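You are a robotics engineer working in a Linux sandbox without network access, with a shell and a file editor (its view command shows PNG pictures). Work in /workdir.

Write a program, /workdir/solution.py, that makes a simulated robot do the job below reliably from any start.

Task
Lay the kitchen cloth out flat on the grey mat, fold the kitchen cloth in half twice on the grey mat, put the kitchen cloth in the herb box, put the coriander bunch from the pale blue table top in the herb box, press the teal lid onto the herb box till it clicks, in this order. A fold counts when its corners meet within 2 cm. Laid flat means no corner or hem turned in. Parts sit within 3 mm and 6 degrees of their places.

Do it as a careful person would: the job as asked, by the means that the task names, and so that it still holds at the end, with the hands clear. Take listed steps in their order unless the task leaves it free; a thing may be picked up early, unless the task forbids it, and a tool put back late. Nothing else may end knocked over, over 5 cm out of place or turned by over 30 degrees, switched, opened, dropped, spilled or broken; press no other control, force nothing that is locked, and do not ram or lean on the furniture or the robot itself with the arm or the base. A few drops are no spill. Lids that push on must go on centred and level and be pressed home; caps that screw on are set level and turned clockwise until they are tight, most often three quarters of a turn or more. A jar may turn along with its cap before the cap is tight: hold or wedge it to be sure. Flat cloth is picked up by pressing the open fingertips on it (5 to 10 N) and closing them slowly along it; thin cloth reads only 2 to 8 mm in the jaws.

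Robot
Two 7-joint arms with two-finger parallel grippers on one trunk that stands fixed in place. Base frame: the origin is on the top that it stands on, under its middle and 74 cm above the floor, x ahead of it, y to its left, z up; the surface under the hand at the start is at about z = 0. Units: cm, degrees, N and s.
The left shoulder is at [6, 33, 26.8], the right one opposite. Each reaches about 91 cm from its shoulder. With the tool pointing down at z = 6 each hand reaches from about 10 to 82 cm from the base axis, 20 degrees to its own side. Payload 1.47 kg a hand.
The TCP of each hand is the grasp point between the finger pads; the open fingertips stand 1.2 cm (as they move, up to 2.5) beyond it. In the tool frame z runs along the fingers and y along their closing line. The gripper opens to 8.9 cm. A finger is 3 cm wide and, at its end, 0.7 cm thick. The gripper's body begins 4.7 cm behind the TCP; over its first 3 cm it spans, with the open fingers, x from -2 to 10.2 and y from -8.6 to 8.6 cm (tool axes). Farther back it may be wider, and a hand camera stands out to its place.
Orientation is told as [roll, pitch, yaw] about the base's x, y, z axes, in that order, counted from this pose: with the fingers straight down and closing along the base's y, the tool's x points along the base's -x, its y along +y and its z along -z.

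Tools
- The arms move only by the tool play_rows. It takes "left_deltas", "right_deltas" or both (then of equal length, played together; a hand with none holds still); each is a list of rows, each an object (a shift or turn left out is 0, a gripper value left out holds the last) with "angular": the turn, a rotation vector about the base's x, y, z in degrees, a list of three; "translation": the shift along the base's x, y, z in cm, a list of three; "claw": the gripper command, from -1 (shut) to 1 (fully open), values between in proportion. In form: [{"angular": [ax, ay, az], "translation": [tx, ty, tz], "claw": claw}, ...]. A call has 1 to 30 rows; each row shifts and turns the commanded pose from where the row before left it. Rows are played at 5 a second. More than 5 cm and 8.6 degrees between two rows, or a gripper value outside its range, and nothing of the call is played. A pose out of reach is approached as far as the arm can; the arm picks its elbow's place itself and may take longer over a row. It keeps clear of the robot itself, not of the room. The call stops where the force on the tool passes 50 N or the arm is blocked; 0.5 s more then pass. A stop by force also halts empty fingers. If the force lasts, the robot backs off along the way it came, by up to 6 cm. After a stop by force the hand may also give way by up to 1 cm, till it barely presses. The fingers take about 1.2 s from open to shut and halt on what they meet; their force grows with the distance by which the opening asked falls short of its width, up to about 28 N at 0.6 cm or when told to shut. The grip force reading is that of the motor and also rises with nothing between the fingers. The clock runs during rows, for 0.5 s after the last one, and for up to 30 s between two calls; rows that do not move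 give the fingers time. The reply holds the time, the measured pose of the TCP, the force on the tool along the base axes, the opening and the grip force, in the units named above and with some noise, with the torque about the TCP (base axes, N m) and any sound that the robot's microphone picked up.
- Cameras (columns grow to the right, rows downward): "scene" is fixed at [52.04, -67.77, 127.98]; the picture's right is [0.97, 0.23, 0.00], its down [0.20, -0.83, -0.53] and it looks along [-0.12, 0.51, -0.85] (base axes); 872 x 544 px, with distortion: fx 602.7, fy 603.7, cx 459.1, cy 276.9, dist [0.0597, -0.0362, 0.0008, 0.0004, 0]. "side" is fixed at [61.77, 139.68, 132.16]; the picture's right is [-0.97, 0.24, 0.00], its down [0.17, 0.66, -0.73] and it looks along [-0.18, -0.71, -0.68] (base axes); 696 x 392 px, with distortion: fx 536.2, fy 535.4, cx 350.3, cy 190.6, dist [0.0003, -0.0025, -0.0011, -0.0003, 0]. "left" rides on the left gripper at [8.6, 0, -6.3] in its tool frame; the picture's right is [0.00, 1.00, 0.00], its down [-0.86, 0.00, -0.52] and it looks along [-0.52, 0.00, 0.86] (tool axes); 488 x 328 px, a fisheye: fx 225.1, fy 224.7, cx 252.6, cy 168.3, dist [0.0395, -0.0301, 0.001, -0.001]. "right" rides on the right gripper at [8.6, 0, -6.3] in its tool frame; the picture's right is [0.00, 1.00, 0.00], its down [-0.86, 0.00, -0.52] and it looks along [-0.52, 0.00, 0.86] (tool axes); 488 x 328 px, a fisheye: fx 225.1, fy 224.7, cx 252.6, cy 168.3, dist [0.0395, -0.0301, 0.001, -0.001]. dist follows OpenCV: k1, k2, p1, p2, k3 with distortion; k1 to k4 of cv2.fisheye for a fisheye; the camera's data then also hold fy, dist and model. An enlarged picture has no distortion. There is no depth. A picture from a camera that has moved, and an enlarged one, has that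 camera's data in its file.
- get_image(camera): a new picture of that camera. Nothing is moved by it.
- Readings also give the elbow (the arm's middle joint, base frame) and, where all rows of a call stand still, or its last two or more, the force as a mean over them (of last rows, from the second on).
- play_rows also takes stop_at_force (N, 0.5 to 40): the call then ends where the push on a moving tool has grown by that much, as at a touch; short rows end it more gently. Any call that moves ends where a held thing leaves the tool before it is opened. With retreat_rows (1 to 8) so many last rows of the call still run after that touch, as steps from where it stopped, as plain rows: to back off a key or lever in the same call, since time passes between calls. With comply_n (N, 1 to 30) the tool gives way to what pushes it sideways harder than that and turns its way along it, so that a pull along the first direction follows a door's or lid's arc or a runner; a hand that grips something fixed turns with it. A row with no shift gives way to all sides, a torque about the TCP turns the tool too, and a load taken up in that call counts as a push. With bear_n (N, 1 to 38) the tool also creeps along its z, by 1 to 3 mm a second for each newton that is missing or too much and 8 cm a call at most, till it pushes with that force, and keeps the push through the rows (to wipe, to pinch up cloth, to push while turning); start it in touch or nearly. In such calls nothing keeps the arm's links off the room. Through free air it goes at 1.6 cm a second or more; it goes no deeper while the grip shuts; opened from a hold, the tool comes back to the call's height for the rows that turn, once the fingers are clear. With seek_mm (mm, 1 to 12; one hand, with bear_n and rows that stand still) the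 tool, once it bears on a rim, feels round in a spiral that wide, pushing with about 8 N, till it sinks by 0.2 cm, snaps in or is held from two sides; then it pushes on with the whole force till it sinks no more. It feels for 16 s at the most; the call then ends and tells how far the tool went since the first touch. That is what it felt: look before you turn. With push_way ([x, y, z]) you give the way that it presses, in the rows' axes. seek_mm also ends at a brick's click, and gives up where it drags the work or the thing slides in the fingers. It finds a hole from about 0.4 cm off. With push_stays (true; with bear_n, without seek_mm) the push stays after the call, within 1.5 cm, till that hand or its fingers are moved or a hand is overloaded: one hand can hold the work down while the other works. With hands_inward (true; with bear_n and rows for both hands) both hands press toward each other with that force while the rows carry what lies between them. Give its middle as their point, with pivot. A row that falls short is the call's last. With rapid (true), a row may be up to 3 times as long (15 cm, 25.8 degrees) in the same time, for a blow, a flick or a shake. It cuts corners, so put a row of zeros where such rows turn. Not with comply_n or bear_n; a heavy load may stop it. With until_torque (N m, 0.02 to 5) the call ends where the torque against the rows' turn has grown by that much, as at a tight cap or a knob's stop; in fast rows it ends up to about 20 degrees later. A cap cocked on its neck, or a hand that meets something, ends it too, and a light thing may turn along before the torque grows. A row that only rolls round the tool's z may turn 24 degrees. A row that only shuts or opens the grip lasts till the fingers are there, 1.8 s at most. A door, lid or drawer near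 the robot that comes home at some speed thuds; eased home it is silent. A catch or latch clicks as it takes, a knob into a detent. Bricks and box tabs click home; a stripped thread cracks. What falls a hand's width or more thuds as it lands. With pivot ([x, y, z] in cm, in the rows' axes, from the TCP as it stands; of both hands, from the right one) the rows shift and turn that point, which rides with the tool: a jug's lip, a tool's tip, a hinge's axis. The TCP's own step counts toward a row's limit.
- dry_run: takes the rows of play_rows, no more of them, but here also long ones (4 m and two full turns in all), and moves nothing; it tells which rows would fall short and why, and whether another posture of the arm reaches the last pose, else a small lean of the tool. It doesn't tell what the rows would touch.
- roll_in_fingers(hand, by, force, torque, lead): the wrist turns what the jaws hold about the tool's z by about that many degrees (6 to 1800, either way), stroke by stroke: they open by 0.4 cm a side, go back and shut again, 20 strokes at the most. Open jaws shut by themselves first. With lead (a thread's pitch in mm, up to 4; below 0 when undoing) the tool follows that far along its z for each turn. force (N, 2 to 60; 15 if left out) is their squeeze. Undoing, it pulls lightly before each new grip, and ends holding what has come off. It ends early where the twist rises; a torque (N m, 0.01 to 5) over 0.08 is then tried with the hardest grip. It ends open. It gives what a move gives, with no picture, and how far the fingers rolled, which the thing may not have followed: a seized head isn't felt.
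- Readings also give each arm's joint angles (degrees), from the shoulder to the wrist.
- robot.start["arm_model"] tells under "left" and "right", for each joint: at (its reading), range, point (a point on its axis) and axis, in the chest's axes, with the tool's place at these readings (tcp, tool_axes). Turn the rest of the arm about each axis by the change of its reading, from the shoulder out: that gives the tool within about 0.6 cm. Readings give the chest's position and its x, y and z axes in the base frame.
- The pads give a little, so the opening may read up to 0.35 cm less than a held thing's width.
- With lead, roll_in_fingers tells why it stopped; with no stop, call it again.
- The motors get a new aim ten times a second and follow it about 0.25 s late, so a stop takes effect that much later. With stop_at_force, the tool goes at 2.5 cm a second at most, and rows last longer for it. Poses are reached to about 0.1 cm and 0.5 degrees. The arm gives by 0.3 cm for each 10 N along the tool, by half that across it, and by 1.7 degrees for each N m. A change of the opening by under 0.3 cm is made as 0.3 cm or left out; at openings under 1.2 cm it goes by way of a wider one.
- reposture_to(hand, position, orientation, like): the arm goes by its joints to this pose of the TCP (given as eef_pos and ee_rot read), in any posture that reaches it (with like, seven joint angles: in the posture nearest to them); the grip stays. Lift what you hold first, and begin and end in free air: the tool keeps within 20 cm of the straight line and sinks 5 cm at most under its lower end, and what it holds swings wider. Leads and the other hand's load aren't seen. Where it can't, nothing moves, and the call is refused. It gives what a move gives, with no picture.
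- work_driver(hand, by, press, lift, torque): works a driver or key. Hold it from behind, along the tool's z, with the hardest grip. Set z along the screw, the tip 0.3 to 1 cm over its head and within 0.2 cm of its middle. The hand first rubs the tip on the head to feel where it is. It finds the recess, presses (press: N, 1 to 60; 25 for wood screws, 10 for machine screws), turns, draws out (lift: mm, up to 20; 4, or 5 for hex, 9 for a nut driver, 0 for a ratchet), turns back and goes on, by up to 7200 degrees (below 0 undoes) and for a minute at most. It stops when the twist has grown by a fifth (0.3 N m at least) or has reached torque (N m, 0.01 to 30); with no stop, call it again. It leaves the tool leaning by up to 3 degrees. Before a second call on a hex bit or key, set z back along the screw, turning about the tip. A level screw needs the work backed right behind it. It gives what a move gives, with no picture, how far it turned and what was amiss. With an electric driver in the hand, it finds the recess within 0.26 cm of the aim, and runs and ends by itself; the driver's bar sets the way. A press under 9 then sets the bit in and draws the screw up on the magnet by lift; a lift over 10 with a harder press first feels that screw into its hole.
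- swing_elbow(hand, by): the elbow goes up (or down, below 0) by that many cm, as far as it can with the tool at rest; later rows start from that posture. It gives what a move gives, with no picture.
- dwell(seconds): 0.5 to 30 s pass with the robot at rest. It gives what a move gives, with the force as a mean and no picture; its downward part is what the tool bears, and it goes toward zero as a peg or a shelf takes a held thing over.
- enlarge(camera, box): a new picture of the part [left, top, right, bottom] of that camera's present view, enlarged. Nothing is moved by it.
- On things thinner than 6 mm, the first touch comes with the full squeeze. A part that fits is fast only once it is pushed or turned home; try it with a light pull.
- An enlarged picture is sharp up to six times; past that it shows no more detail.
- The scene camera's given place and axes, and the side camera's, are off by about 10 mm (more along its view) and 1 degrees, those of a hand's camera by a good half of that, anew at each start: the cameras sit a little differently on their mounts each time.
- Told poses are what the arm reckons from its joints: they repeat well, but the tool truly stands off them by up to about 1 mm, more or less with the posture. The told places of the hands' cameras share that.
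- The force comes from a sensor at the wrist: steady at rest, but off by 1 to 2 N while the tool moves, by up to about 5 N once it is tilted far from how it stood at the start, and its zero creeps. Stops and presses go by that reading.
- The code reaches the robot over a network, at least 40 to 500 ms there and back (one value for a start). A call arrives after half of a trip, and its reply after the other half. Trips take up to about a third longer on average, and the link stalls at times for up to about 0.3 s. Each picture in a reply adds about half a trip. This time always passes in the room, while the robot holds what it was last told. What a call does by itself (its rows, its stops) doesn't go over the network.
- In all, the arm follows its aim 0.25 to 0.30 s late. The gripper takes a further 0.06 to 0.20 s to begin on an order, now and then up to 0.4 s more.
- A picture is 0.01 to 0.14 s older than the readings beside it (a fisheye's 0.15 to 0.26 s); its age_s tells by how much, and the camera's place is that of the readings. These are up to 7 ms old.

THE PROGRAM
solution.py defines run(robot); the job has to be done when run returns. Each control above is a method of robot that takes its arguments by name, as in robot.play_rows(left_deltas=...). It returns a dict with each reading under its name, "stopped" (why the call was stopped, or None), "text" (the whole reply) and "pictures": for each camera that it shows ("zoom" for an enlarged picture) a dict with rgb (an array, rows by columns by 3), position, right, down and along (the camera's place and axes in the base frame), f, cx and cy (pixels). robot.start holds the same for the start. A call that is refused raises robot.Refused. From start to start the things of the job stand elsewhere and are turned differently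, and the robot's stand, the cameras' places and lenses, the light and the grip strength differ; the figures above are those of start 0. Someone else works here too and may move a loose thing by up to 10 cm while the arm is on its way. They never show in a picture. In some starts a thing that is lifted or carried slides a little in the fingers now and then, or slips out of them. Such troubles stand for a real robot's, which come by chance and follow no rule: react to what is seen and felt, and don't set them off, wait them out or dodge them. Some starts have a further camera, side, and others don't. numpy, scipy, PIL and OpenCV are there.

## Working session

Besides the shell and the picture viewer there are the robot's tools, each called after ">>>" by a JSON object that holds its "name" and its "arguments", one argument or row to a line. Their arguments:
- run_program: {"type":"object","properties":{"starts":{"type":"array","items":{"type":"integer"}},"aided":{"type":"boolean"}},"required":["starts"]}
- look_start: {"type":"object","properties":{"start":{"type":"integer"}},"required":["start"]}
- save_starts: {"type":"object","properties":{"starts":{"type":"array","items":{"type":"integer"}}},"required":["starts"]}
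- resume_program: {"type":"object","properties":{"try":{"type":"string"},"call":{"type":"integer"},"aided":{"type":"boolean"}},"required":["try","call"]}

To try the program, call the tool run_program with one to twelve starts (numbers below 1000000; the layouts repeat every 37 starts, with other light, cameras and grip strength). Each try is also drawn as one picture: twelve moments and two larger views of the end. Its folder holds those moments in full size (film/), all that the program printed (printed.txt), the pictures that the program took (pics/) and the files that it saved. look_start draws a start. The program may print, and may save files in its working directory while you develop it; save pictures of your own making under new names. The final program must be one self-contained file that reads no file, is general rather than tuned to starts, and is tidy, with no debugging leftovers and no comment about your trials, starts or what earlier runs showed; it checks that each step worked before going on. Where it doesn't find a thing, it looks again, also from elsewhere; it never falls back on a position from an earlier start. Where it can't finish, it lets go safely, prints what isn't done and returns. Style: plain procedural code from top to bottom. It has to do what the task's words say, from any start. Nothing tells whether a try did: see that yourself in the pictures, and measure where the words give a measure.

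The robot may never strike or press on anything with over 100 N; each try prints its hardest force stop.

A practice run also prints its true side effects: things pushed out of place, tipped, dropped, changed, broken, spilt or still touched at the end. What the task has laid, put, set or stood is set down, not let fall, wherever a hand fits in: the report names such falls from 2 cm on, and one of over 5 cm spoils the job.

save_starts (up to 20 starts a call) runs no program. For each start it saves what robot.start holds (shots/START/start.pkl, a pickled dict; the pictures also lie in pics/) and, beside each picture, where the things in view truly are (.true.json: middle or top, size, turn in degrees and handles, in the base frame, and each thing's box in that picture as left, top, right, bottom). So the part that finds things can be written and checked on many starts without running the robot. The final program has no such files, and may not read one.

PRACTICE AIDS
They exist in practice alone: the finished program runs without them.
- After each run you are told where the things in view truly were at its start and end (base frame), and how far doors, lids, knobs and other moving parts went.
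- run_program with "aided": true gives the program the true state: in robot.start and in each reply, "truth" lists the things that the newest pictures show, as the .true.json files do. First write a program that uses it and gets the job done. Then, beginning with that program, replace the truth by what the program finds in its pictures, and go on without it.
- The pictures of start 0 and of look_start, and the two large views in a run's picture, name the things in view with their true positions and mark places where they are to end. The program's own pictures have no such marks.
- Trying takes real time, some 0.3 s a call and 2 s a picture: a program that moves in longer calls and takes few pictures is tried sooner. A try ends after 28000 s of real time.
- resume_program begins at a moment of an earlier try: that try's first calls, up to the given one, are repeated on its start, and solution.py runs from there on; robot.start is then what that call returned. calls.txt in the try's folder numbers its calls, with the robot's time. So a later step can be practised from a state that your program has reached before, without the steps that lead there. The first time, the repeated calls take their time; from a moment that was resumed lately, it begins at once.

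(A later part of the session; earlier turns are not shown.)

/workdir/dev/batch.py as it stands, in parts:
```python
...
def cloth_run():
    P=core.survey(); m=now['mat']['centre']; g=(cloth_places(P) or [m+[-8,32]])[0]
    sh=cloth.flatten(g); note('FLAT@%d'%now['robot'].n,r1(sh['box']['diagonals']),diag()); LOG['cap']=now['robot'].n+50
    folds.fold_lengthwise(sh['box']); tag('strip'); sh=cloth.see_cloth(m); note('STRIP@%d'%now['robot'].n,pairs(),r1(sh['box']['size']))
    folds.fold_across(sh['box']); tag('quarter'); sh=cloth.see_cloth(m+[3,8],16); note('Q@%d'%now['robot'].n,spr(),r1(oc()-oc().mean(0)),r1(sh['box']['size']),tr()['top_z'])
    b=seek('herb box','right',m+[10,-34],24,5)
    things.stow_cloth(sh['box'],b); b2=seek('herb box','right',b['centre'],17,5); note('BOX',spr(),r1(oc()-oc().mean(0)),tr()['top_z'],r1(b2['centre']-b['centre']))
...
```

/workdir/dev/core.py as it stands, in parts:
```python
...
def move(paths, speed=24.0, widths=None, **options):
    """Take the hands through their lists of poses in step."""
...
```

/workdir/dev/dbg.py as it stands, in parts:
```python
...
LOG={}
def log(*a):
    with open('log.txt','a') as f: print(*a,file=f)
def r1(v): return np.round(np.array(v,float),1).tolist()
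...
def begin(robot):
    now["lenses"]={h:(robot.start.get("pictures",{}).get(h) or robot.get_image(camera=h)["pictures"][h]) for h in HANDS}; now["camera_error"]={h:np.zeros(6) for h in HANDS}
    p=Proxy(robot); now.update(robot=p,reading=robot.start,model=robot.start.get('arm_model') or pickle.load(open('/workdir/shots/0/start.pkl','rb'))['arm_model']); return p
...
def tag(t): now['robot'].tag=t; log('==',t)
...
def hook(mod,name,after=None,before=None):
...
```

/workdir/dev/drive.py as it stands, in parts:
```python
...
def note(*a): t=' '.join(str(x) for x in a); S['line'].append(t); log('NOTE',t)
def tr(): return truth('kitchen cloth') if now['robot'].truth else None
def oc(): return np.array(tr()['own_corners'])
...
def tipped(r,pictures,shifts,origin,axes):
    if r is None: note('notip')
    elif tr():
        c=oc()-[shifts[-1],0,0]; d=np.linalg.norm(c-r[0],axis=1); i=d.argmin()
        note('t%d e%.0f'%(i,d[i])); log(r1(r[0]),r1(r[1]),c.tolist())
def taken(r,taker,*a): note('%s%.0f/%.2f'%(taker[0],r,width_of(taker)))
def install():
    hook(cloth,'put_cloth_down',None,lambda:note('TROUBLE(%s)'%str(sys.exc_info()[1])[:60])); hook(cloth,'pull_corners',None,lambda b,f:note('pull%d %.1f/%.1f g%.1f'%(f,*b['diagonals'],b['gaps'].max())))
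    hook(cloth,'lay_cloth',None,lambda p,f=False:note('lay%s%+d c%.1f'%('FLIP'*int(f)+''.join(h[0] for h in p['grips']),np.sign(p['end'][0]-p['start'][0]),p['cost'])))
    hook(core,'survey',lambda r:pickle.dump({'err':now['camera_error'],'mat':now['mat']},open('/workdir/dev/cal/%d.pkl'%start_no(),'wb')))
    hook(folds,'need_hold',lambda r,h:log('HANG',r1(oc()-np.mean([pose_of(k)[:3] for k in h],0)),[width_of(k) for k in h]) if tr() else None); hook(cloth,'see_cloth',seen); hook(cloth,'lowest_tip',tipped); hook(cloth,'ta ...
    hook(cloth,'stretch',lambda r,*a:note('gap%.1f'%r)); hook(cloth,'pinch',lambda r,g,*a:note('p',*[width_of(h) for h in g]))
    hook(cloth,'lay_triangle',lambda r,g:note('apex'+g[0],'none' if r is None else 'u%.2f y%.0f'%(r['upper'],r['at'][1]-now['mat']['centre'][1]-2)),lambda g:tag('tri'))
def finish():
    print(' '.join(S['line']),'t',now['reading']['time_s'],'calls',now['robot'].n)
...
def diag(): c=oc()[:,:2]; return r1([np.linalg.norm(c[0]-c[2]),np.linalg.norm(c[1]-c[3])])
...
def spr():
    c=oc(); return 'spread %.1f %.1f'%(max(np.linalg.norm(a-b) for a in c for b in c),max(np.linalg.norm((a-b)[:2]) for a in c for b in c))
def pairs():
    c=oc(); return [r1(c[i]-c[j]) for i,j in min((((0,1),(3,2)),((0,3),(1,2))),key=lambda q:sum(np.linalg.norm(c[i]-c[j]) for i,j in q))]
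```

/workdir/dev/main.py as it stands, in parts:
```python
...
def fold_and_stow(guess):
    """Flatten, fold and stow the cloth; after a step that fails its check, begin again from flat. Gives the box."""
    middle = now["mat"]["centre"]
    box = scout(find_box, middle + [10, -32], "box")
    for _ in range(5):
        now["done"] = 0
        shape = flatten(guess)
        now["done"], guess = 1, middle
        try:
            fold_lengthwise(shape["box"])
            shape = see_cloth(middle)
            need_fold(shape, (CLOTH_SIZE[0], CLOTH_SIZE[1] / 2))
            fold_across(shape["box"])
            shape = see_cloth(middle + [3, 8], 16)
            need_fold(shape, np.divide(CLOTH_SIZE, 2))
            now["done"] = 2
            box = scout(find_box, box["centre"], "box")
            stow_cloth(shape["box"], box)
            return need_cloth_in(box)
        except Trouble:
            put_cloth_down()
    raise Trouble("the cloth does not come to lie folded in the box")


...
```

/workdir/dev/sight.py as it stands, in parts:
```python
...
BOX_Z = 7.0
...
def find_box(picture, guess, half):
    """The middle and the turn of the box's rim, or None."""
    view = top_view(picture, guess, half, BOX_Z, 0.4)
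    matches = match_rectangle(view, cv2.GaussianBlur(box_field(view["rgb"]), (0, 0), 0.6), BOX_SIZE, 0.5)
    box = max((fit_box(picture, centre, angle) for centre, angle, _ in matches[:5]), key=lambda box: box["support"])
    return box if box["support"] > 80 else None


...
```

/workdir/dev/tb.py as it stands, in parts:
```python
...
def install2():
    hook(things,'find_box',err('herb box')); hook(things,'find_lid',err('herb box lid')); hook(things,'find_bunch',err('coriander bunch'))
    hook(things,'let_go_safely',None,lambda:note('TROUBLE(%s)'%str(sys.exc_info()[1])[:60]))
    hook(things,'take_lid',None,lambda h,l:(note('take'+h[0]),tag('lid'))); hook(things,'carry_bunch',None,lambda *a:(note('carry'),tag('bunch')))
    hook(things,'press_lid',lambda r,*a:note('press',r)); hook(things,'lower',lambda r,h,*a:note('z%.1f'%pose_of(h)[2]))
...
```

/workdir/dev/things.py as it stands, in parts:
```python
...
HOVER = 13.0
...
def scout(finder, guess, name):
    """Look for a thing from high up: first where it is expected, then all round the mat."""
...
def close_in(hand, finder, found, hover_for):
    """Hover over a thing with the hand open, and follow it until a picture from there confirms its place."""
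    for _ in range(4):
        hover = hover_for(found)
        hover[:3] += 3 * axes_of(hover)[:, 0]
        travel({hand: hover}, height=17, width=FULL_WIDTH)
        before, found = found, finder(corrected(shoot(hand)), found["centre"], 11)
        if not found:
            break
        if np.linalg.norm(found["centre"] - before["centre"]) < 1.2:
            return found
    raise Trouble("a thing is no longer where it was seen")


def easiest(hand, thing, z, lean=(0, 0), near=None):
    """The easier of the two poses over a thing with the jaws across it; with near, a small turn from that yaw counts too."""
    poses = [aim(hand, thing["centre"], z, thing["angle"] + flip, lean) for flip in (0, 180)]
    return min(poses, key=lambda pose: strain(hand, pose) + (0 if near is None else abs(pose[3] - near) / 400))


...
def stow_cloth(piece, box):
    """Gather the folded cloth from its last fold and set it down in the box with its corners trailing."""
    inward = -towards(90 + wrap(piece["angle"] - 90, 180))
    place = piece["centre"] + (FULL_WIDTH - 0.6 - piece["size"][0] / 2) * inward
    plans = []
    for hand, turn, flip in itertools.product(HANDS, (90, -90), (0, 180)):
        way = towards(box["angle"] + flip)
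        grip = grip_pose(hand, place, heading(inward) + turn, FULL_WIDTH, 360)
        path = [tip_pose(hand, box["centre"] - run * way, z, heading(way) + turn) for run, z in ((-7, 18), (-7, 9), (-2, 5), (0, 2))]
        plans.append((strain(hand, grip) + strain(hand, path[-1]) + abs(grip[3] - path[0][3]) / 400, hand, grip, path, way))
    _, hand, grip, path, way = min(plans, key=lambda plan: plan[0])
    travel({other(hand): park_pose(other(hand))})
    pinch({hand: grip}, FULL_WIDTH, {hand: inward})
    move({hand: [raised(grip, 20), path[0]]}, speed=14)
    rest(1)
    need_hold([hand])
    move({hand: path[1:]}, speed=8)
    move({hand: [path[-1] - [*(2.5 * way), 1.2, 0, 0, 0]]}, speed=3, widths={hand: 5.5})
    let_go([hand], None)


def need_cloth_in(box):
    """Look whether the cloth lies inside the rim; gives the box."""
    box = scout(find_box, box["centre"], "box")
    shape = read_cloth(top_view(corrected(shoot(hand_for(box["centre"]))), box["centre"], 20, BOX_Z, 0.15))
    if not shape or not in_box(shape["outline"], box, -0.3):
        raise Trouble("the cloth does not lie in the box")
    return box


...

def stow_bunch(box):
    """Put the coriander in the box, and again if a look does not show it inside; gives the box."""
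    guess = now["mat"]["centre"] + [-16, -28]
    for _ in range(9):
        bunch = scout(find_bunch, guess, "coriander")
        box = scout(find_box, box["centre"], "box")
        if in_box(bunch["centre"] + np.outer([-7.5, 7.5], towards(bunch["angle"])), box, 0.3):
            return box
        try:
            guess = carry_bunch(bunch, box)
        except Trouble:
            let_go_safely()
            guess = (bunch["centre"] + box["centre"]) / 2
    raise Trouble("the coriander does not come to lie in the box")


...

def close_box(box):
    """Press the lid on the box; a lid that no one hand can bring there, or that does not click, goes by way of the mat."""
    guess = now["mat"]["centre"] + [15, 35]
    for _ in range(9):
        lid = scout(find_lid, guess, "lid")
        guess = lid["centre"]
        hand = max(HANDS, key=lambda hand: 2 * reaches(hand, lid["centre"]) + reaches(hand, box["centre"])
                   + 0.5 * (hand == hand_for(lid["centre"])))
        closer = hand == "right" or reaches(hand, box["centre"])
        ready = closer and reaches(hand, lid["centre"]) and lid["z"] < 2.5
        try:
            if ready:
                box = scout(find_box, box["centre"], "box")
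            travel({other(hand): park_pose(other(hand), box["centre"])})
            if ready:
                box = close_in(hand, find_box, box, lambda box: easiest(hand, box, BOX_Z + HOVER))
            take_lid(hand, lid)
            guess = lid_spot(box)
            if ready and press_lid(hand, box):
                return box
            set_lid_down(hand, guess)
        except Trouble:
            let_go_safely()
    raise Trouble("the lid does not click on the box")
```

View /tmp/m.png

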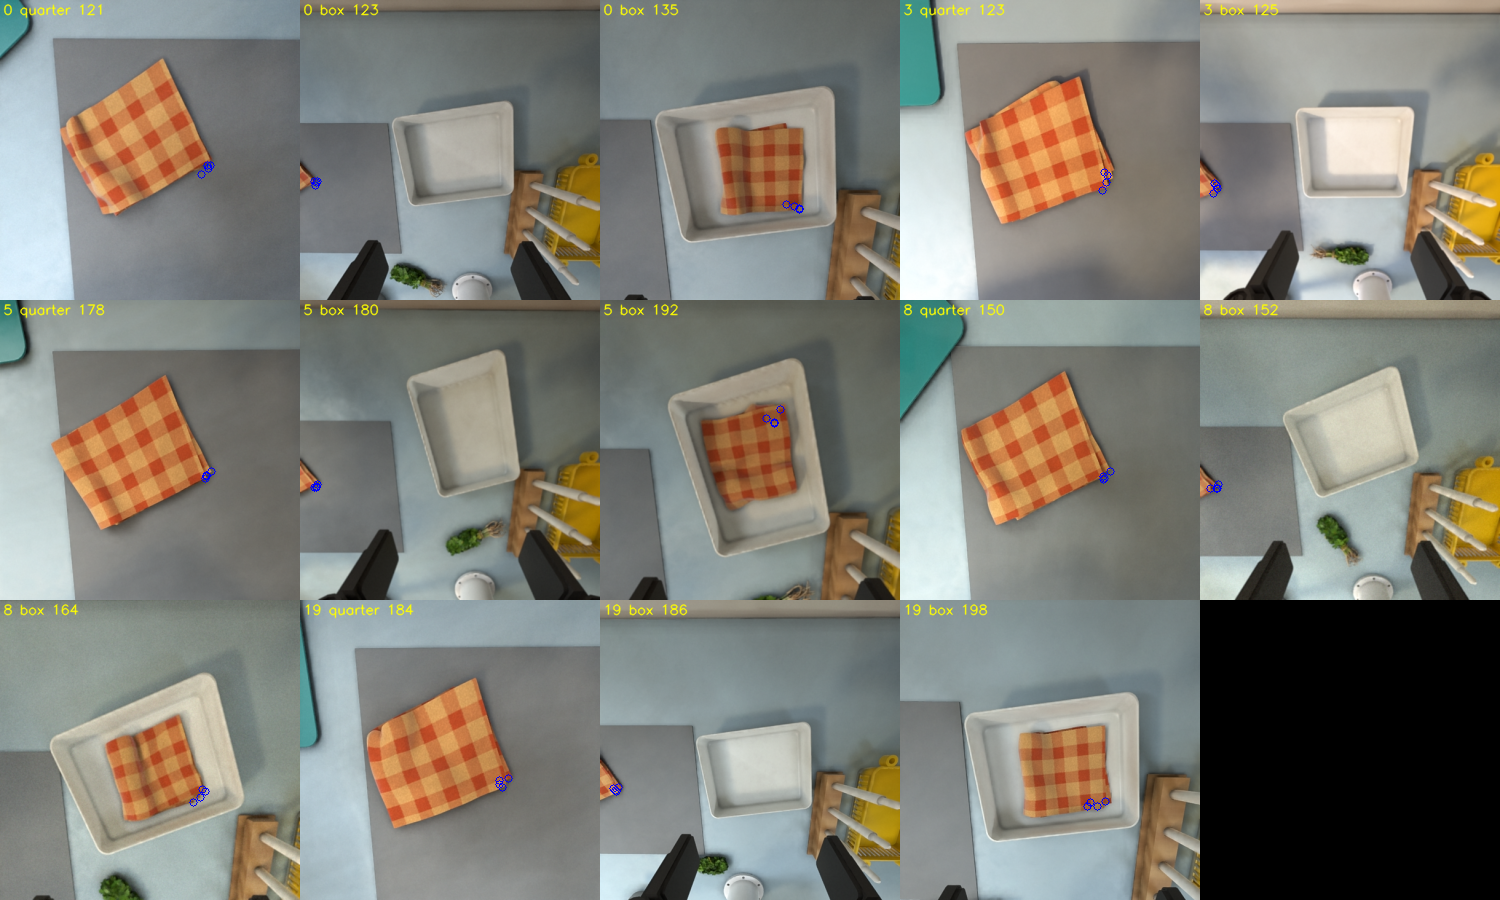

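```bash
cd /workdir/dev; python3 - <<'EOF'
s=open('things.py').read()
s=s.replace("for run, z in ((-7, 18), (-7, 9), (-2, 5), (0, 2))]","for run, z in ((-7, 18), (-7, 11), (0, 7), (3, 2.5))]")
s=s.replace("""move({hand: [path[-1] - [*(2.5 * way), 1.2, 0, 0, 0]]}, speed=3, widths={hand: 5.5})""","""move({hand: [path[-1] - [*(1.2 * way), 1.0, 0, 0, 0]]}, speed=2, widths={hand: 4.2})""")
s=s.replace("box = close_in(hand, find_box, box, lambda box: easiest(hand, box, BOX_Z + HOVER))","box = close_in(hand, lambda *view: find_box(*view) or box, box, lambda box: easiest(hand, box, BOX_Z + HOVER))")
open('things.py','w').write(s)
s=open('main.py').read()
s=s.replace('''    box = scout(find_box, middle + [10, -32], "box")
    for _ in range(5):''','''    for _ in range(4):''').replace('''box = scout(find_box, box["centre"], "box")''','''box = scout(find_box, middle + [10, -32], "box")''')
open('main.py','w').write(s)
EOF
cat > full.py <<'EOF'
import sys; sys.path.insert(0,'/workdir/dev')
from drive import *
import main,tb
CAP=265
def checked(shape,size):
    n=now['robot'].n
    if size[0]>20: note('STRIP@%d'%n,pairs(),r1(shape['box']['size']),r1(shape['size']))
    else: note('Q@%d'%n,spr(),r1(shape['box']['size']),r1(shape['size']))
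    log('CORNERS',r1(oc()-oc().mean(0)))
def stowed(r,*a): note('BOX@%d'%now['robot'].n,spr(),tr()['top_z']); log('CORNERS',r1(oc()-oc().mean(0)))
def run(robot):
    robot=begin(robot); install(); tb.install2(); LOG['cap']=CAP
    main.need_fold=checked
    hook(cloth,'flatten',lambda r,*a:note('FLAT@%d'%now['robot'].n,diag()))
    hook(things,'need_cloth_in',stowed,lambda *a:tag('inbox')); hook(things,'stow_bunch',lambda *a:note('IN'))
    hook(things,'close_box',lambda *a:note('CLOSED'))
    try: main.run(robot)
    except Cap: note('CAP')
    except Exception as e: note('EXC',repr(e)[:90]); log(traceback.format_exc())
    finish()
EOF
cp full.py ../solution.py; cd ..; python3 -c "import solution"; sed -i "s/note('t%d e%.0f'%(i,d\[i\]))/note('e%.0f'%d[i])/; s/; hook(cloth,'pinch',lambda r,g,\*a:note('p',\*\[width_of(h) for h in g\]))/; hook(cloth,'pinch',lambda r,g,*a:log('p',*[width_of(h) for h in g]))/; s/lambda r,\*a:note('gap%.1f'%r)/lambda r,*a:log('gap%.1f'%r)/" dev/drive.py
```

```text
(no output)
```

>>> {"name": "run_program", "arguments": {
  "starts": [0,1,2,4,6,7,9,11,15,22,28,29],
  "aided": true
}}

```text
start 0: the program ran to its end; ended at 212 s after 95 calls; force stops 0; side effects: none; picture: runs/134_start0/film.png
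truly, at the start (base frame, cm): kitchen cloth middle [22.4, 43.4, 2.2], its own corners [[18.7, 34.4, 0.1], [26.0, 35.6, 0.1], [20.3, 49.4, 0.1], [11.0, 45.9, 0.1]], 24% lying open; grey mat top [36.4, 8.0, 0.3], turned -90.0 degrees; herb box top [46.2, -27.1, 0.4], turned -82.0 degrees; coriander bunch middle [10.9, -16.0, 1.7], turned -116.0 degrees; herb box middle [46.2, -27.1, 3.5], turned -82.0 degrees; herb box lid middle [55.4, 43.7, 1.8], turned 127.0 degrees; rack post middle [40.4, -45.0, 10.1], turned -90.0 degrees; rack post middle [34.4, -45.0, 10.1], turned -90.0 degrees; rack post middle [28.4, -45.0, 10.1], turned -90.0 degrees
truly, at the end (base frame, cm): kitchen cloth middle [30.7, 16.0, 1.5], its own corners [[26.2, 0.2, 0.4], [35.9, 12.6, 0.4], [33.3, 24.5, 3.1], [21.6, 21.7, 0.5]], 30% lying open; grey mat top [36.4, 8.0, 0.3], turned -90.0 degrees; herb box top [46.2, -27.1, 0.4], turned -82.0 degrees; coriander bunch middle [10.9, -16.0, 1.7], turned -116.0 degrees; herb box middle [46.2, -27.1, 3.5], turned -82.0 degrees; herb box lid middle [55.4, 43.7, 1.8], turned 127.0 degrees; rack post middle [34.4, -45.0, 10.1], turned -90.0 degrees; rack post middle [28.4, -45.0, 10.1], turned -90.0 degrees; rack post middle [40.4, -45.0, 10.1], turned -90.0 degrees; rack post middle [22.4, -45.0, 10.1], turned -90.0 degrees; post holder middle [31.4, -45.0, 1.8], turned -90.0 degrees
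Stopped, as stopped in row 8 (right hand): the held thing left the tool; the commanded pose is now the measured one. Not done: lay the cloth flat; fold the cloth twice; put the cloth in the box; put the coriander in the box; press the lid on the box.
[0.24] e2 r27/0.29 notip e0 l35/0.15 apexl u0.99 y4 layl-1 c0.3 [0.82] laylr+1 c0.0 TROUBLE(the arms are in each other's way) TROUBLE(None) z3.4 t 211.8 calls 95

start 1: the program ran to its end; ended at 575 s after 265 calls; force stops 0; side effects: hb cloth is still touched; picture: runs/134_start1/film.png
truly, at the start (base frame, cm): kitchen cloth middle [21.1, 43.7, 1.9], its own corners [[19.0, 33.5, 0.1], [29.5, 37.1, 1.5], [22.2, 51.3, 1.1], [11.4, 42.3, 0.1]], 25% lying open; grey mat top [36.4, 8.0, 0.3], turned -90.0 degrees; herb box top [51.4, -23.4, 0.4], turned -171.0 degrees; coriander bunch middle [26.7, -31.9, 1.7], turned 135.0 degrees; herb box middle [51.4, -23.4, 3.5], turned -171.0 degrees; herb box lid middle [54.1, 41.0, 1.8], turned 87.0 degrees
truly, at the end (base frame, cm): kitchen cloth middle [45.3, 10.8, 0.9], its own corners [[49.3, 31.6, 3.5], [34.7, 13.5, 0.4], [50.2, -10.0, 0.7], [32.5, 8.1, 0.3]], 55% lying open; grey mat top [36.4, 8.0, 0.3], turned -90.0 degrees; herb box top [51.4, -23.4, 0.4], turned -171.0 degrees; coriander bunch middle [26.7, -31.9, 1.7], turned 135.0 degrees; herb box middle [51.4, -23.4, 3.5], turned -171.0 degrees; herb box lid middle [54.1, 41.0, 1.8], turned 87.0 degrees
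[0.25] e2 r30/0.16 e2 l34/0.86 e2 l35/0.20 apexl u0.96 y6 layl-1 c0.1 [0.85] pull1 38.6/37.8 g1.2 [0.85] pull0 36.1/41.1 g0.5 [0.95] pull0 39.4/41.1 g0.3 [0.98] FLAT@112 [41.2, 40.7] [0.51] STRIP@123 [[-0.1, -0.4, 0.1], [0.1, -0.6, 0.1]] [32.6, 12.8] [33.1, 13.4] [0.27] Q@134 spread 2.5 2.5 [17.0, 13.0] [17.5, 13.9] box:None box:None box:None box:None box:None box:None box:None TROUBLE(the box is not to be seen) [0.27] e3 r32/0.23 e1 l32/0.23 e1 r31/0.00 e1 r32/0.16 e2 l36/0.20 apexl u0.98 y-1 e1 l37/0.23 apexr u0.98 y-2 layr-1 c0.2 CAP t 575.2 calls 265

start 2: the program ran to its end; ended at 568 s after 265 calls; force stops 0; side effects: none; picture: runs/134_start2/film.png
truly, at the start (base frame, cm): kitchen cloth middle [22.8, 50.1, 2.0], its own corners [[19.9, 41.9, 0.1], [29.1, 44.3, 0.1], [22.7, 57.7, 2.6], [11.8, 46.4, 0.1]], 27% lying open; grey mat top [36.4, 18.0, 0.3], turned -90.0 degrees; herb box top [40.3, -17.1, 0.4], turned -103.0 degrees; coriander bunch middle [16.9, -13.6, 1.7], turned 44.0 degrees; herb box middle [40.3, -17.1, 3.5], turned -103.0 degrees; herb box lid middle [54.2, 47.3, 1.8], turned 146.0 degrees
truly, at the end (base frame, cm): kitchen cloth middle [40.5, 18.9, 0.5], its own corners [[28.3, 34.8, 0.4], [53.4, 34.4, 1.6], [52.3, 2.5, 0.7], [27.5, 3.0, 0.5]], 98% lying open; grey mat top [36.4, 18.0, 0.3], turned -90.0 degrees; herb box top [46.1, -17.9, 0.4], turned -103.0 degrees; coriander bunch middle [16.9, -13.6, 1.7], turned 44.0 degrees; herb box middle [46.1, -17.9, 3.5], turned -103.0 degrees; herb box lid middle [54.2, 47.3, 1.8], turned 146.0 degrees; rack post middle [34.4, -35.0, 10.1], turned -90.0 degrees; rack post middle [40.4, -35.0, 10.1], turned -90.0 degrees; rack post middle [28.4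, -35.0, 10.1], turned -90.0 degrees; rack post middle [22.4, -35.0, 10.1], turned -90.0 degrees; post holder middle [31.4, -35.0, 1.8], turned -90.0 degrees; yellow basket middle [33.4, -49.5, 3.1], turned 0.0 degrees
[0.27] e1 r30/0.16 e6 l32/0.24 e1 r31/0.16 e1 l34/0.24 apexl u0.97 y-4 e1 l34/0.19 apexr u0.97 y-2 layr-1 c0.6 [0.85] laylr+1 c0.0 [0.95] pull1 41.4/39.8 g1.2 [0.98] FLAT@149 [41.4, 40.6] [0.51] STRIP@160 [[-0.4, -0.5, -1.2], [0.1, -0.2, -0.6]] [32.5, 12.8] [33.0, 13.2] [0.26] Q@171 spread 4.0 4.0 [16.8, 12.9] [18.1, 13.4] TROUBLE(the arms are in each other's way) [0.22] e2 r32/0.19 e2 l35/0.19 apexl u0.93 y0 layl-1 c0.6 [0.79] laylr+1 c0.1 [0.96] pull1 39.9/41.1 g1.0 [0.98] FLAT@265 [40.2, 40.7] CAP t 567.8 calls 265

start 4: the program ran to its end; ended at 451 s after 218 calls; force stops 0; side effects: none; picture: runs/134_start4/film.png
truly, at the start (base frame, cm): kitchen cloth middle [23.2, 41.8, 1.7], its own corners [[16.8, 34.8, 0.1], [25.2, 31.7, 0.1], [29.5, 47.7, 0.1], [17.4, 52.8, 0.2]], 32% lying open; grey mat top [36.4, 8.0, 0.3], turned -90.0 degrees; herb box top [47.1, -27.7, 0.4], turned 24.0 degrees; coriander bunch middle [10.6, -13.5, 1.7], turned -72.0 degrees; herb box middle [47.1, -27.7, 3.5], turned 24.0 degrees; herb box lid middle [54.4, 41.9, 1.8], turned -167.0 degrees
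truly, at the end (base frame, cm): kitchen cloth middle [49.6, -26.5, 1.1], its own corners [[41.2, -21.6, 0.5], [40.2, -24.5, 0.9], [38.7, -26.6, 1.0], [42.8, -22.7, 0.7]], 27% lying open; grey mat top [36.4, 8.0, 0.3], turned -90.0 degrees; herb box top [47.4, -27.3, 0.4], turned 24.0 degrees; coriander bunch middle [46.9, -27.5, 2.4], turned -157.0 degrees; herb box middle [47.4, -27.3, 3.5], turned 24.0 degrees; herb box lid middle [47.4, -27.3, 8.1], turned -156.0 degrees; rack post middle [40.4, -45.0, 10.1], turned -90.0 degrees; rack post middle [34.4, -45.0, 10.1], turned -90.0 degrees; rack post middle [28.4, -45.0, 10.1], turned -90.0 degrees; post holder middle [31.4, -45.0, 1.8], turned -90.0 degrees; rack post middle [22.4, -45.0, 10.1], turned -90.0 degrees; yellow basket middle [33.4, -59.5, 3.1], turned 0.0 degrees
Done.
[0.32] e2 r33/0.20 e1 l35/0.20 apexl u0.96 y5 layl-1 c0.2 [0.81] laylr+1 c0.0 [0.98] pull0 40.0/41.7 g1.0 [0.99] FLAT@100 [41.4, 40.5] [0.51] STRIP@111 [[-0.1, -0.5, 0.1], [0.1, -0.7, 0.2]] [32.7, 12.9] [33.1, 13.3] [0.27] Q@122 spread 6.5 6.5 [18.2, 13.3] [19.1, 13.9] BOX@137 spread 5.5 5.5 4.4 carry z3.1 carry z3.3 IN takel TROUBLE(a thing is not in the fingers) takel z4.5 taker z10.6 press True CLOSED TROUBLE(None) t 450.7 calls 218

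start 6: the program ran to its end; ended at 570 s after 265 calls; force stops 0; side effects: vr holder was pushed out of place; hb cloth is still touched; picture: runs/134_start6/film.png
truly, at the start (base frame, cm): kitchen cloth middle [22.2, 53.1, 2.0], its own corners [[15.8, 45.2, 0.4], [24.5, 43.8, 0.1], [25.4, 60.9, 0.1], [12.0, 54.1, 0.1]], 25% lying open; grey mat top [36.4, 18.0, 0.3], turned -90.0 degrees; herb box top [50.8, -15.8, 0.4], turned 44.0 degrees; coriander bunch middle [16.1, -19.7, 1.7], turned 36.0 degrees; herb box middle [50.8, -15.8, 3.5], turned 44.0 degrees; herb box lid middle [52.7, 57.0, 1.8], turned 134.0 degrees; rack post middle [40.4, -35.0, 10.1], turned -90.0 degrees; rack post middle [34.4, -35.0, 10.1], turned -90.0 degrees
truly, at the end (base frame, cm): kitchen cloth middle [36.6, 20.4, 0.6], its own corners [[25.7, 35.0, 0.4], [46.4, 37.5, 0.4], [49.4, 5.4, 0.9], [24.9, 4.3, 1.1]], 87% lying open; grey mat top [36.4, 18.0, 0.3], turned -90.0 degrees; herb box top [50.8, -15.8, 0.4], turned 44.0 degrees; coriander bunch middle [16.1, -19.7, 1.7], turned 36.0 degrees; herb box middle [50.8, -15.8, 3.5], turned 44.0 degrees; herb box lid middle [52.7, 57.0, 1.8], turned 134.0 degrees; rack post middle [35.3, -22.7, 10.1], turned -39.0 degrees; rack post middle [31.4, -26.4, 10.1], turned -52.0 degrees; post holder middle [28.9, -28.2, 1.8], turned -54.0 degrees; rack post middle [26.5, -30.0, 10.1], turned -52.0 degrees; rack post middle [21.7, -33.5, 10.1], turned -54.0 degrees
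[0.25] e4 r26/0.15 e7 l26/0.32 e0 r28/0.27 e6 l27/0.24 e1 r31/1.00 e0 r31/0.20 TROUBLE(the cloth does not come to hang from one corner) [0.23] e2 r28/0.24 e1 l38/0.24 apexl u0.97 y2 layl-1 c0.6 [0.41] e4 TROUBLE(stopped in row 7 (right hand): the arm was blocked (forearm ) [0.29] e3 r39/0.20 e0 l38/0.27 apexl u0.95 y5 layl-1 c0.5 CAP t 569.5 calls 265

start 7: the program ran to its end; ended at 608 s after 265 calls; force stops 0; side effects: hb cloth is still touched; picture: runs/134_start7/film.png
truly, at the start (base frame, cm): kitchen cloth middle [26.0, 52.9, 2.0], its own corners [[21.8, 42.9, 0.1], [29.6, 44.0, 0.1], [29.2, 59.6, 0.3], [19.7, 53.5, 0.1]], 25% lying open; grey mat top [36.4, 18.0, 0.3], turned -90.0 degrees; herb box top [50.6, -16.9, 0.4], turned -103.0 degrees; coriander bunch middle [11.2, -21.9, 1.7], turned -9.0 degrees; herb box middle [50.6, -16.9, 3.5], turned -103.0 degrees; herb box lid middle [52.7, 49.7, 1.8], turned -168.0 degrees; rack post middle [40.4, -35.0, 10.1], turned -90.0 degrees; rack post middle [34.4, -35.0, 10.1], turned -90.0 degrees; rack post middle [28.4, -35.0, 10.1], turned -90.0 degrees
truly, at the end (base frame, cm): kitchen cloth middle [37.6, 25.1, 38.7], its own corners [[34.9, 22.3, 22.2], [34.2, 29.2, 24.3], [41.0, 17.2, 46.6], [37.3, 20.6, 43.1]], 13% lying open; grey mat top [36.4, 18.0, 0.3], turned -90.0 degrees; herb box top [50.6, -16.9, 0.4], turned -103.0 degrees; coriander bunch middle [11.2, -21.9, 1.7], turned -9.0 degrees; herb box middle [50.6, -16.9, 3.5], turned -103.0 degrees; herb box lid middle [52.7, 49.7, 1.8], turned -168.0 degrees
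[0.25] e0 r30/0.19 e1 l38/0.16 apexl u0.97 y4 layl-1 c0.6 [0.83] laylr+1 c0.0 [0.97] pull1 40.5/42.1 g1.8 [0.97] layFLIPlr-1 c0.3 [0.72] laylr+1 c0.0 [0.98] pull0 41.1/41.7 g2.1 [1.0] FLAT@138 [40.8, 40.8] [0.51] STRIP@149 [[-0.2, 0.3, 0.6], [0.0, -0.4, 0.2]] [32.7, 12.9] [33.1, 13.4] [0.29] Q@160 spread 2.2 2.2 [17.3, 13.5] [17.6, 14.0] TROUBLE(the arms are in each other's way) [0.24] e12 r31/0.19 e9 l31/0.92 e1 l33/0.19 apexl u0.97 y7 layl-1 c0.5 [0.45] e1 r31/0.08 CAP t 608.1 calls 265

start 9: the program ran to its end; ended at 570 s after 265 calls; force stops 0; side effects: vr post3 is still touched; hb cloth is still touched; picture: runs/134_start9/film.png
truly, at the start (base frame, cm): kitchen cloth middle [25.0, 53.6, 1.9], its own corners [[19.8, 44.8, 0.2], [29.0, 45.3, 0.1], [27.1, 59.6, 0.1], [12.7, 56.3, 1.7]], 26% lying open; grey mat top [36.4, 18.0, 0.3], turned -90.0 degrees; herb box top [46.3, -16.2, 0.4], turned 164.0 degrees; coriander bunch middle [25.2, -6.4, 1.7], turned 72.0 degrees; herb box middle [46.3, -16.2, 3.5], turned 164.0 degrees; herb box lid middle [58.2, 55.1, 1.8], turned 113.0 degrees; rack post middle [40.4, -35.0, 10.1], turned -90.0 degrees; rack post middle [34.4, -35.0, 10.1], turned -90.0 degrees
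truly, at the end (base frame, cm): kitchen cloth middle [28.2, 26.4, 38.0], its own corners [[25.8, 30.0, 23.0], [26.9, 29.8, 23.5], [27.4, 24.4, 42.5], [27.1, 22.2, 43.9]], 9% lying open; grey mat top [36.4, 18.0, 0.3], turned -90.0 degrees; herb box top [46.3, -16.2, 0.4], turned 164.0 degrees; coriander bunch middle [24.9, -6.6, 1.7], turned 74.0 degrees; herb box middle [46.3, -16.2, 3.5], turned 164.0 degrees; herb box lid middle [58.2, 55.1, 1.8], turned 113.0 degrees; rack post middle [40.4, -34.9, 10.1], turned -90.0 degrees; rack post middle [34.4, -35.0, 10.1], turned -90.0 degrees; rack post middle [28.4, -35.0, 10.1], turned -90.0 degrees; rack post middle [22.4, -35.0, 10.1], turned -90.0 degrees; post holder middle [31.4, -35.0, 1.8], turned -90.0 degrees
[0.26] e1 r34/0.20 e2 l37/0.20 apexl u0.97 y3 layl-1 c0.5 [0.96] pull0 39.5/42.0 g0.9 [0.97] pull1 41.4/39.9 g0.8 [0.98] FLAT@90 [41.1, 40.5] [0.52] STRIP@101 [[0.2, -0.1, 0.1], [0.2, -0.8, 0.2]] [32.6, 12.9] [33.1, 13.3] [0.28] Q@112 spread 5.7 5.6 [16.5, 13.4] [19.1, 14.3] TROUBLE(the arms are in each other's way) [0.22] e2 r17/0.17 TROUBLE(stopped in row 9 (right hand): the held thing left the tool;) [0.21] e8 r31/0.26 e2 l31/0.17 e11 r32/0.26 e1 l31/0.00 e2 l32/0.26 e12 r27/0.20 TROUBLE(the cloth does not come to hang from one corner) [0.18] CAP t 570.2 calls 265

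start 11: the program ran to its end; ended at 580 s after 265 calls; force stops 0; side effects: hb cloth is still touched; picture: runs/134_start11/film.png
truly, at the start (base frame, cm): kitchen cloth middle [27.0, 52.1, 2.1], its own corners [[22.1, 43.8, 0.1], [30.6, 43.0, 0.1], [28.6, 58.2, 3.1], [16.8, 55.0, 0.1]], 24% lying open; grey mat top [36.4, 18.0, 0.3], turned -90.0 degrees; herb box top [49.3, -16.9, 0.4], turned -105.0 degrees; coriander bunch middle [15.3, -14.8, 1.7], turned -79.0 degrees; herb box middle [49.3, -16.9, 3.5], turned -105.0 degrees; herb box lid middle [53.3, 62.6, 1.8], turned -30.0 degrees
truly, at the end (base frame, cm): kitchen cloth middle [35.1, 20.1, 45.0], its own corners [[32.6, 22.3, 51.5], [29.6, 20.5, 49.8], [36.9, 19.2, 29.1], [37.7, 19.7, 30.0]], 9% lying open; grey mat top [36.4, 18.0, 0.3], turned -90.0 degrees; herb box top [49.3, -16.9, 0.4], turned -105.0 degrees; coriander bunch middle [15.3, -14.8, 1.7], turned -79.0 degrees; herb box middle [49.3, -16.9, 3.5], turned -105.0 degrees; herb box lid middle [53.3, 62.6, 1.8], turned -30.0 degrees; rack post middle [40.4, -35.0, 10.1], turned -90.0 degrees; rack post middle [34.4, -35.0, 10.1], turned -90.0 degrees; rack post middle [28.4, -35.0, 10.1], turned -90.0 degrees; rack post middle [22.4, -35.0, 10.1], turned -90.0 degrees; post holder middle [31.4, -35.0, 1.8], turned -90.0 degrees
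[0.24] e1 r30/0.20 e2 l37/0.27 apexl u0.95 y-3 e1 l37/0.20 apexr u0.97 y-3 layr-1 c0.5 [0.81] laylr-1 c0.4 [0.78] laylr+1 c0.1 [0.98] pull1 41.1/41.3 g1.9 [0.99] pull1 40.9/41.8 g1.4 [0.99] layFLIPlr-1 c0.3 [0.72] laylr+1 c0.0 [0.98] pull0 40.6/41.8 g0.9 [0.97] pull1 42.0/40.0 g0.8 [0.99] FLAT@185 [41.2, 40.0] [0.51] STRIP@196 [[-0.1, 0.0, 0.2], [0.0, -0.3, 0.2]] [32.7, 13.0] [33.0, 13.5] [0.25] Q@207 spread 2.8 2.7 [15.4, 13.4] [16.3, 13.8] TROUBLE(the arms are in each other's way) [0.23] e0 r32/0.41 e7 l28/0.27 CAP t 579.8 calls 265

start 15: the program ran to its end; ended at 593 s after 265 calls; force stops 0; side effects: hb cloth is still touched; picture: runs/134_start15/film.png
truly, at the start (base frame, cm): kitchen cloth middle [26.5, 73.0, 2.0], its own corners [[24.8, 63.5, 0.1], [32.1, 67.5, 0.1], [25.7, 79.1, 2.8], [14.5, 72.5, 0.1]], 27% lying open; grey mat top [36.4, 38.0, 0.3], turned -90.0 degrees; herb box top [47.8, 2.5, 0.4], turned 92.0 degrees; coriander bunch middle [18.7, 14.0, 1.7], turned 65.0 degrees; herb box middle [47.8, 2.5, 3.5], turned 92.0 degrees; herb box lid middle [56.7, 67.4, 1.8], turned 150.0 degrees; rack post middle [40.4, -15.0, 10.1], turned -90.0 degrees; rack post middle [34.4, -15.0, 10.1], turned -90.0 degrees; rack post middle [28.4, -15.0, 10.1], turned -90.0 degrees; rack post middle [22.4, -15.0, 10.1], turned -90.0 degrees; post holder middle [31.4, -15.0, 1.8], turned -90.0 degrees; yellow basket middle [33.4, -29.5, 3.1], turned 0.0 degrees
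truly, at the end (base frame, cm): kitchen cloth middle [38.6, 38.3, 0.7], its own corners [[27.0, 54.1, 0.4], [46.9, 48.7, 0.6], [47.6, 28.0, 1.4], [26.6, 22.2, 0.4]], 82% lying open; grey mat top [36.4, 38.0, 0.3], turned -90.0 degrees; herb box top [47.8, 2.5, 0.4], turned 92.0 degrees; coriander bunch middle [18.4, 13.6, 1.7], turned 66.0 degrees; herb box middle [47.8, 2.5, 3.5], turned 92.0 degrees; herb box lid middle [56.7, 67.4, 1.8], turned 150.0 degrees; rack post middle [40.4, -15.0, 10.1], turned -90.0 degrees; rack post middle [34.4, -15.0, 10.1], turned -90.0 degrees
[0.27] e1 r26/0.29 e1 l34/0.23 apexl u0.97 y-5 e0 l35/0.29 apexr u0.97 y-6 layr-1 c1.1 [0.85] laylr+1 c0.5 [0.95] pull0 41.2/40.4 g1.3 [0.97] FLAT@120 [40.6, 40.3] [0.51] STRIP@131 [[-0.2, -0.2, -0.6], [0.0, 0.0, -0.4]] [32.6, 12.9] [33.0, 13.4] [0.26] Q@142 spread 2.6 2.6 [16.0, 13.2] [17.3, 14.1] TROUBLE(the arms are in each other's way) [0.22] e1 r33/0.00 e0 r33/1.04 e1 l35/0.20 apexl u0.97 y7 layl-1 c0.4 [0.89] pull1 38.0/41.8 g1.1 [0.9] pull0 38.4/42.2 g0.8 [0.89] pull1 40.1/39.7 g0.5 [0.93] pull0 39.6/41.3 g0.6 [0.89] laylr+1 c0.6 CAP t 592.9 calls 265

start 22: the program ran to its end; ended at 548 s after 265 calls; force stops 0; side effects: hb cloth is still touched; picture: runs/134_start22/film.png
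truly, at the start (base frame, cm): kitchen cloth middle [30.1, 73.2, 1.9], its own corners [[26.3, 65.3, 1.0], [37.3, 66.5, 0.4], [33.5, 79.4, 0.9], [20.9, 69.6, 0.1]], 26% lying open; grey mat top [36.4, 38.0, 0.3], turned -90.0 degrees; herb box top [43.3, 5.2, 0.4], turned 1.0 degrees; coriander bunch middle [14.3, 5.6, 1.7], turned -146.0 degrees; herb box middle [43.3, 5.2, 3.5], turned 1.0 degrees; herb box lid middle [58.8, 69.9, 1.8], turned -128.0 degrees; rack post middle [40.4, -15.0, 10.1], turned -90.0 degrees; rack post middle [34.4, -15.0, 10.1], turned -90.0 degrees; rack post middle [28.4, -15.0, 10.1], turned -90.0 degrees; post holder middle [31.4, -15.0, 1.8], turned -90.0 degrees; rack post middle [22.4, -15.0, 10.1], turned -90.0 degrees
truly, at the end (base frame, cm): kitchen cloth middle [40.6, 37.9, 0.5], its own corners [[53.9, 53.4, 0.6], [29.5, 54.3, 0.4], [27.6, 22.5, 0.4], [51.0, 22.1, 2.0]], 98% lying open; grey mat top [36.4, 38.0, 0.3], turned -90.0 degrees; herb box top [43.3, 5.2, 0.4], turned 1.0 degrees; coriander bunch middle [14.3, 5.6, 1.7], turned -146.0 degrees; herb box middle [43.3, 5.2, 3.5], turned 1.0 degrees; herb box lid middle [58.8, 69.9, 1.8], turned -128.0 degrees; rack post middle [40.4, -15.0, 10.1], turned -90.0 degrees; post holder middle [31.4, -15.0, 1.8], turned -90.0 degrees; rack post middle [22.4, -15.0, 10.1], turned -90.0 degrees
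[0.26] e4 r31/0.23 e1 l36/0.17 apexl none e4 l35/0.21 e0 r31/0.00 e1 r32/0.23 e1 l33/0.21 apexl none e1 l34/0.21 e2 r34/0.27 apexl u0.97 y3 layl-1 c0.4 [0.89] pull0 40.5/39.0 g1.5 [0.91] pull1 40.9/39.4 g0.5 [0.9] pull0 39.5/40.5 g0.9 [0.94] pull1 40.7/40.3 g0.9 [0.92] laylr+1 c0.3 [0.97] pull1 40.8/40.9 g1.3 [0.99] layFLIPlr-1 c0.4 [0.71] laylr+1 c0.4 [0.98] FLAT@263 [40.5, 38.9] CAP t 548.2 calls 265

start 28: the program ran to its end; ended at 617 s after 265 calls; force stops 0; side effects: hb cloth is still touched; picture: runs/134_start28/film.png
truly, at the start (base frame, cm): kitchen cloth middle [28.6, 59.3, 1.9], its own corners [[24.2, 50.6, 1.0], [31.8, 51.8, 0.1], [31.6, 67.6, 0.3], [18.4, 69.5, 1.4]], 25% lying open; grey mat top [36.4, 28.0, 0.3], turned -90.0 degrees; herb box top [46.8, -7.1, 0.4], turned -160.0 degrees; coriander bunch middle [25.7, -8.5, 1.7], turned 117.0 degrees; herb box middle [46.8, -7.1, 3.5], turned -160.0 degrees; herb box lid middle [56.0, 64.6, 1.8], turned 32.0 degrees; rack post middle [40.4, -25.0, 10.1], turned -90.0 degrees; rack post middle [34.4, -25.0, 10.1], turned -90.0 degrees; rack post middle [28.4, -25.0, 10.1], turned -90.0 degrees; rack post middle [22.4, -25.0, 10.1], turned -90.0 degrees
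truly, at the end (base frame, cm): kitchen cloth middle [34.8, 25.6, 35.4], its own corners [[33.8, 22.7, 42.1], [30.2, 20.4, 41.9], [35.9, 30.5, 18.6], [38.3, 26.6, 19.9]], 11% lying open; grey mat top [36.4, 28.0, 0.3], turned -90.0 degrees; herb box top [46.8, -7.1, 0.4], turned -160.0 degrees; coriander bunch middle [25.7, -8.5, 1.7], turned 117.0 degrees; herb box middle [46.8, -7.1, 3.5], turned -160.0 degrees; herb box lid middle [56.0, 64.6, 1.8], turned 32.0 degrees
[0.25] e1 r27/0.24 e1 l34/0.00 e0 l34/0.00 e0 l35/0.00 TROUBLE(the cloth does not come to hang from one corner) [0.25] e9 r30/0.16 e1 l30/0.20 e0 r35/0.00 e0 r35/0.00 e1 r35/0.00 TROUBLE(the cloth does not come to hang from one corner) [0.24] e1 r30/0.00 e8 r31/0.28 e0 l31/0.36 e2 r33/0.16 apexl none CAP t 616.6 calls 265

start 29: the program ran to its end; ended at 577 s after 265 calls; force stops 0; side effects: hb cloth is still touched; picture: runs/134_start29/film.png
truly, at the start (base frame, cm): kitchen cloth middle [24.8, 36.9, 2.1], its own corners [[21.7, 27.5, 0.1], [29.7, 29.6, 0.1], [24.4, 45.4, 0.1], [12.2, 42.6, 0.8]], 27% lying open; grey mat top [36.4, -2.0, 0.3], turned -90.0 degrees; herb box top [43.3, -35.8, 0.4], turned 74.0 degrees; coriander bunch middle [20.9, -31.5, 1.7], turned 118.0 degrees; herb box middle [43.3, -35.8, 3.5], turned 74.0 degrees; herb box lid middle [57.2, 28.5, 1.8], turned 149.0 degrees
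truly, at the end (base frame, cm): kitchen cloth middle [39.7, -1.8, 0.7], its own corners [[34.1, -18.0, 0.4], [34.2, -17.4, 1.7], [34.0, 14.6, 0.6], [34.0, 14.4, 0.5]], 50% lying open; grey mat top [36.4, -2.0, 0.3], turned -90.0 degrees; herb box top [43.3, -35.8, 0.4], turned 74.0 degrees; coriander bunch middle [20.9, -31.5, 1.7], turned 118.0 degrees; herb box middle [43.3, -35.8, 3.5], turned 74.0 degrees; herb box lid middle [57.2, 28.5, 1.8], turned 149.0 degrees; rack post middle [40.4, -55.0, 10.1], turned -90.0 degrees; rack post middle [34.4, -55.0, 10.1], turned -90.0 degrees; post holder middle [31.4, -55.0, 1.8], turned -90.0 degrees; rack post middle [28.4, -55.0, 10.1], turned -90.0 degrees
[0.27] e4 r27/0.19 e1 l31/0.19 e8 r31/0.23 e3 l31/0.27 notip e6 r29/0.23 TROUBLE(the cloth does not come to hang from one corner) [0.27] e10 r23/0.00 e0 r33/0.19 e5 l29/0.19 e0 r40/0.19 apexl u0.95 y2 layl-1 c0.1 [0.92] pull0 38.5/40.9 g0.9 [0.98] layFLIPlr+1 c0.0 [0.69] laylr-1 c0.0 [0.95] pull1 42.0/39.7 g1.3 [1.0] FLAT@258 [41.0, 40.6] CAP t 576.8 calls 265
```

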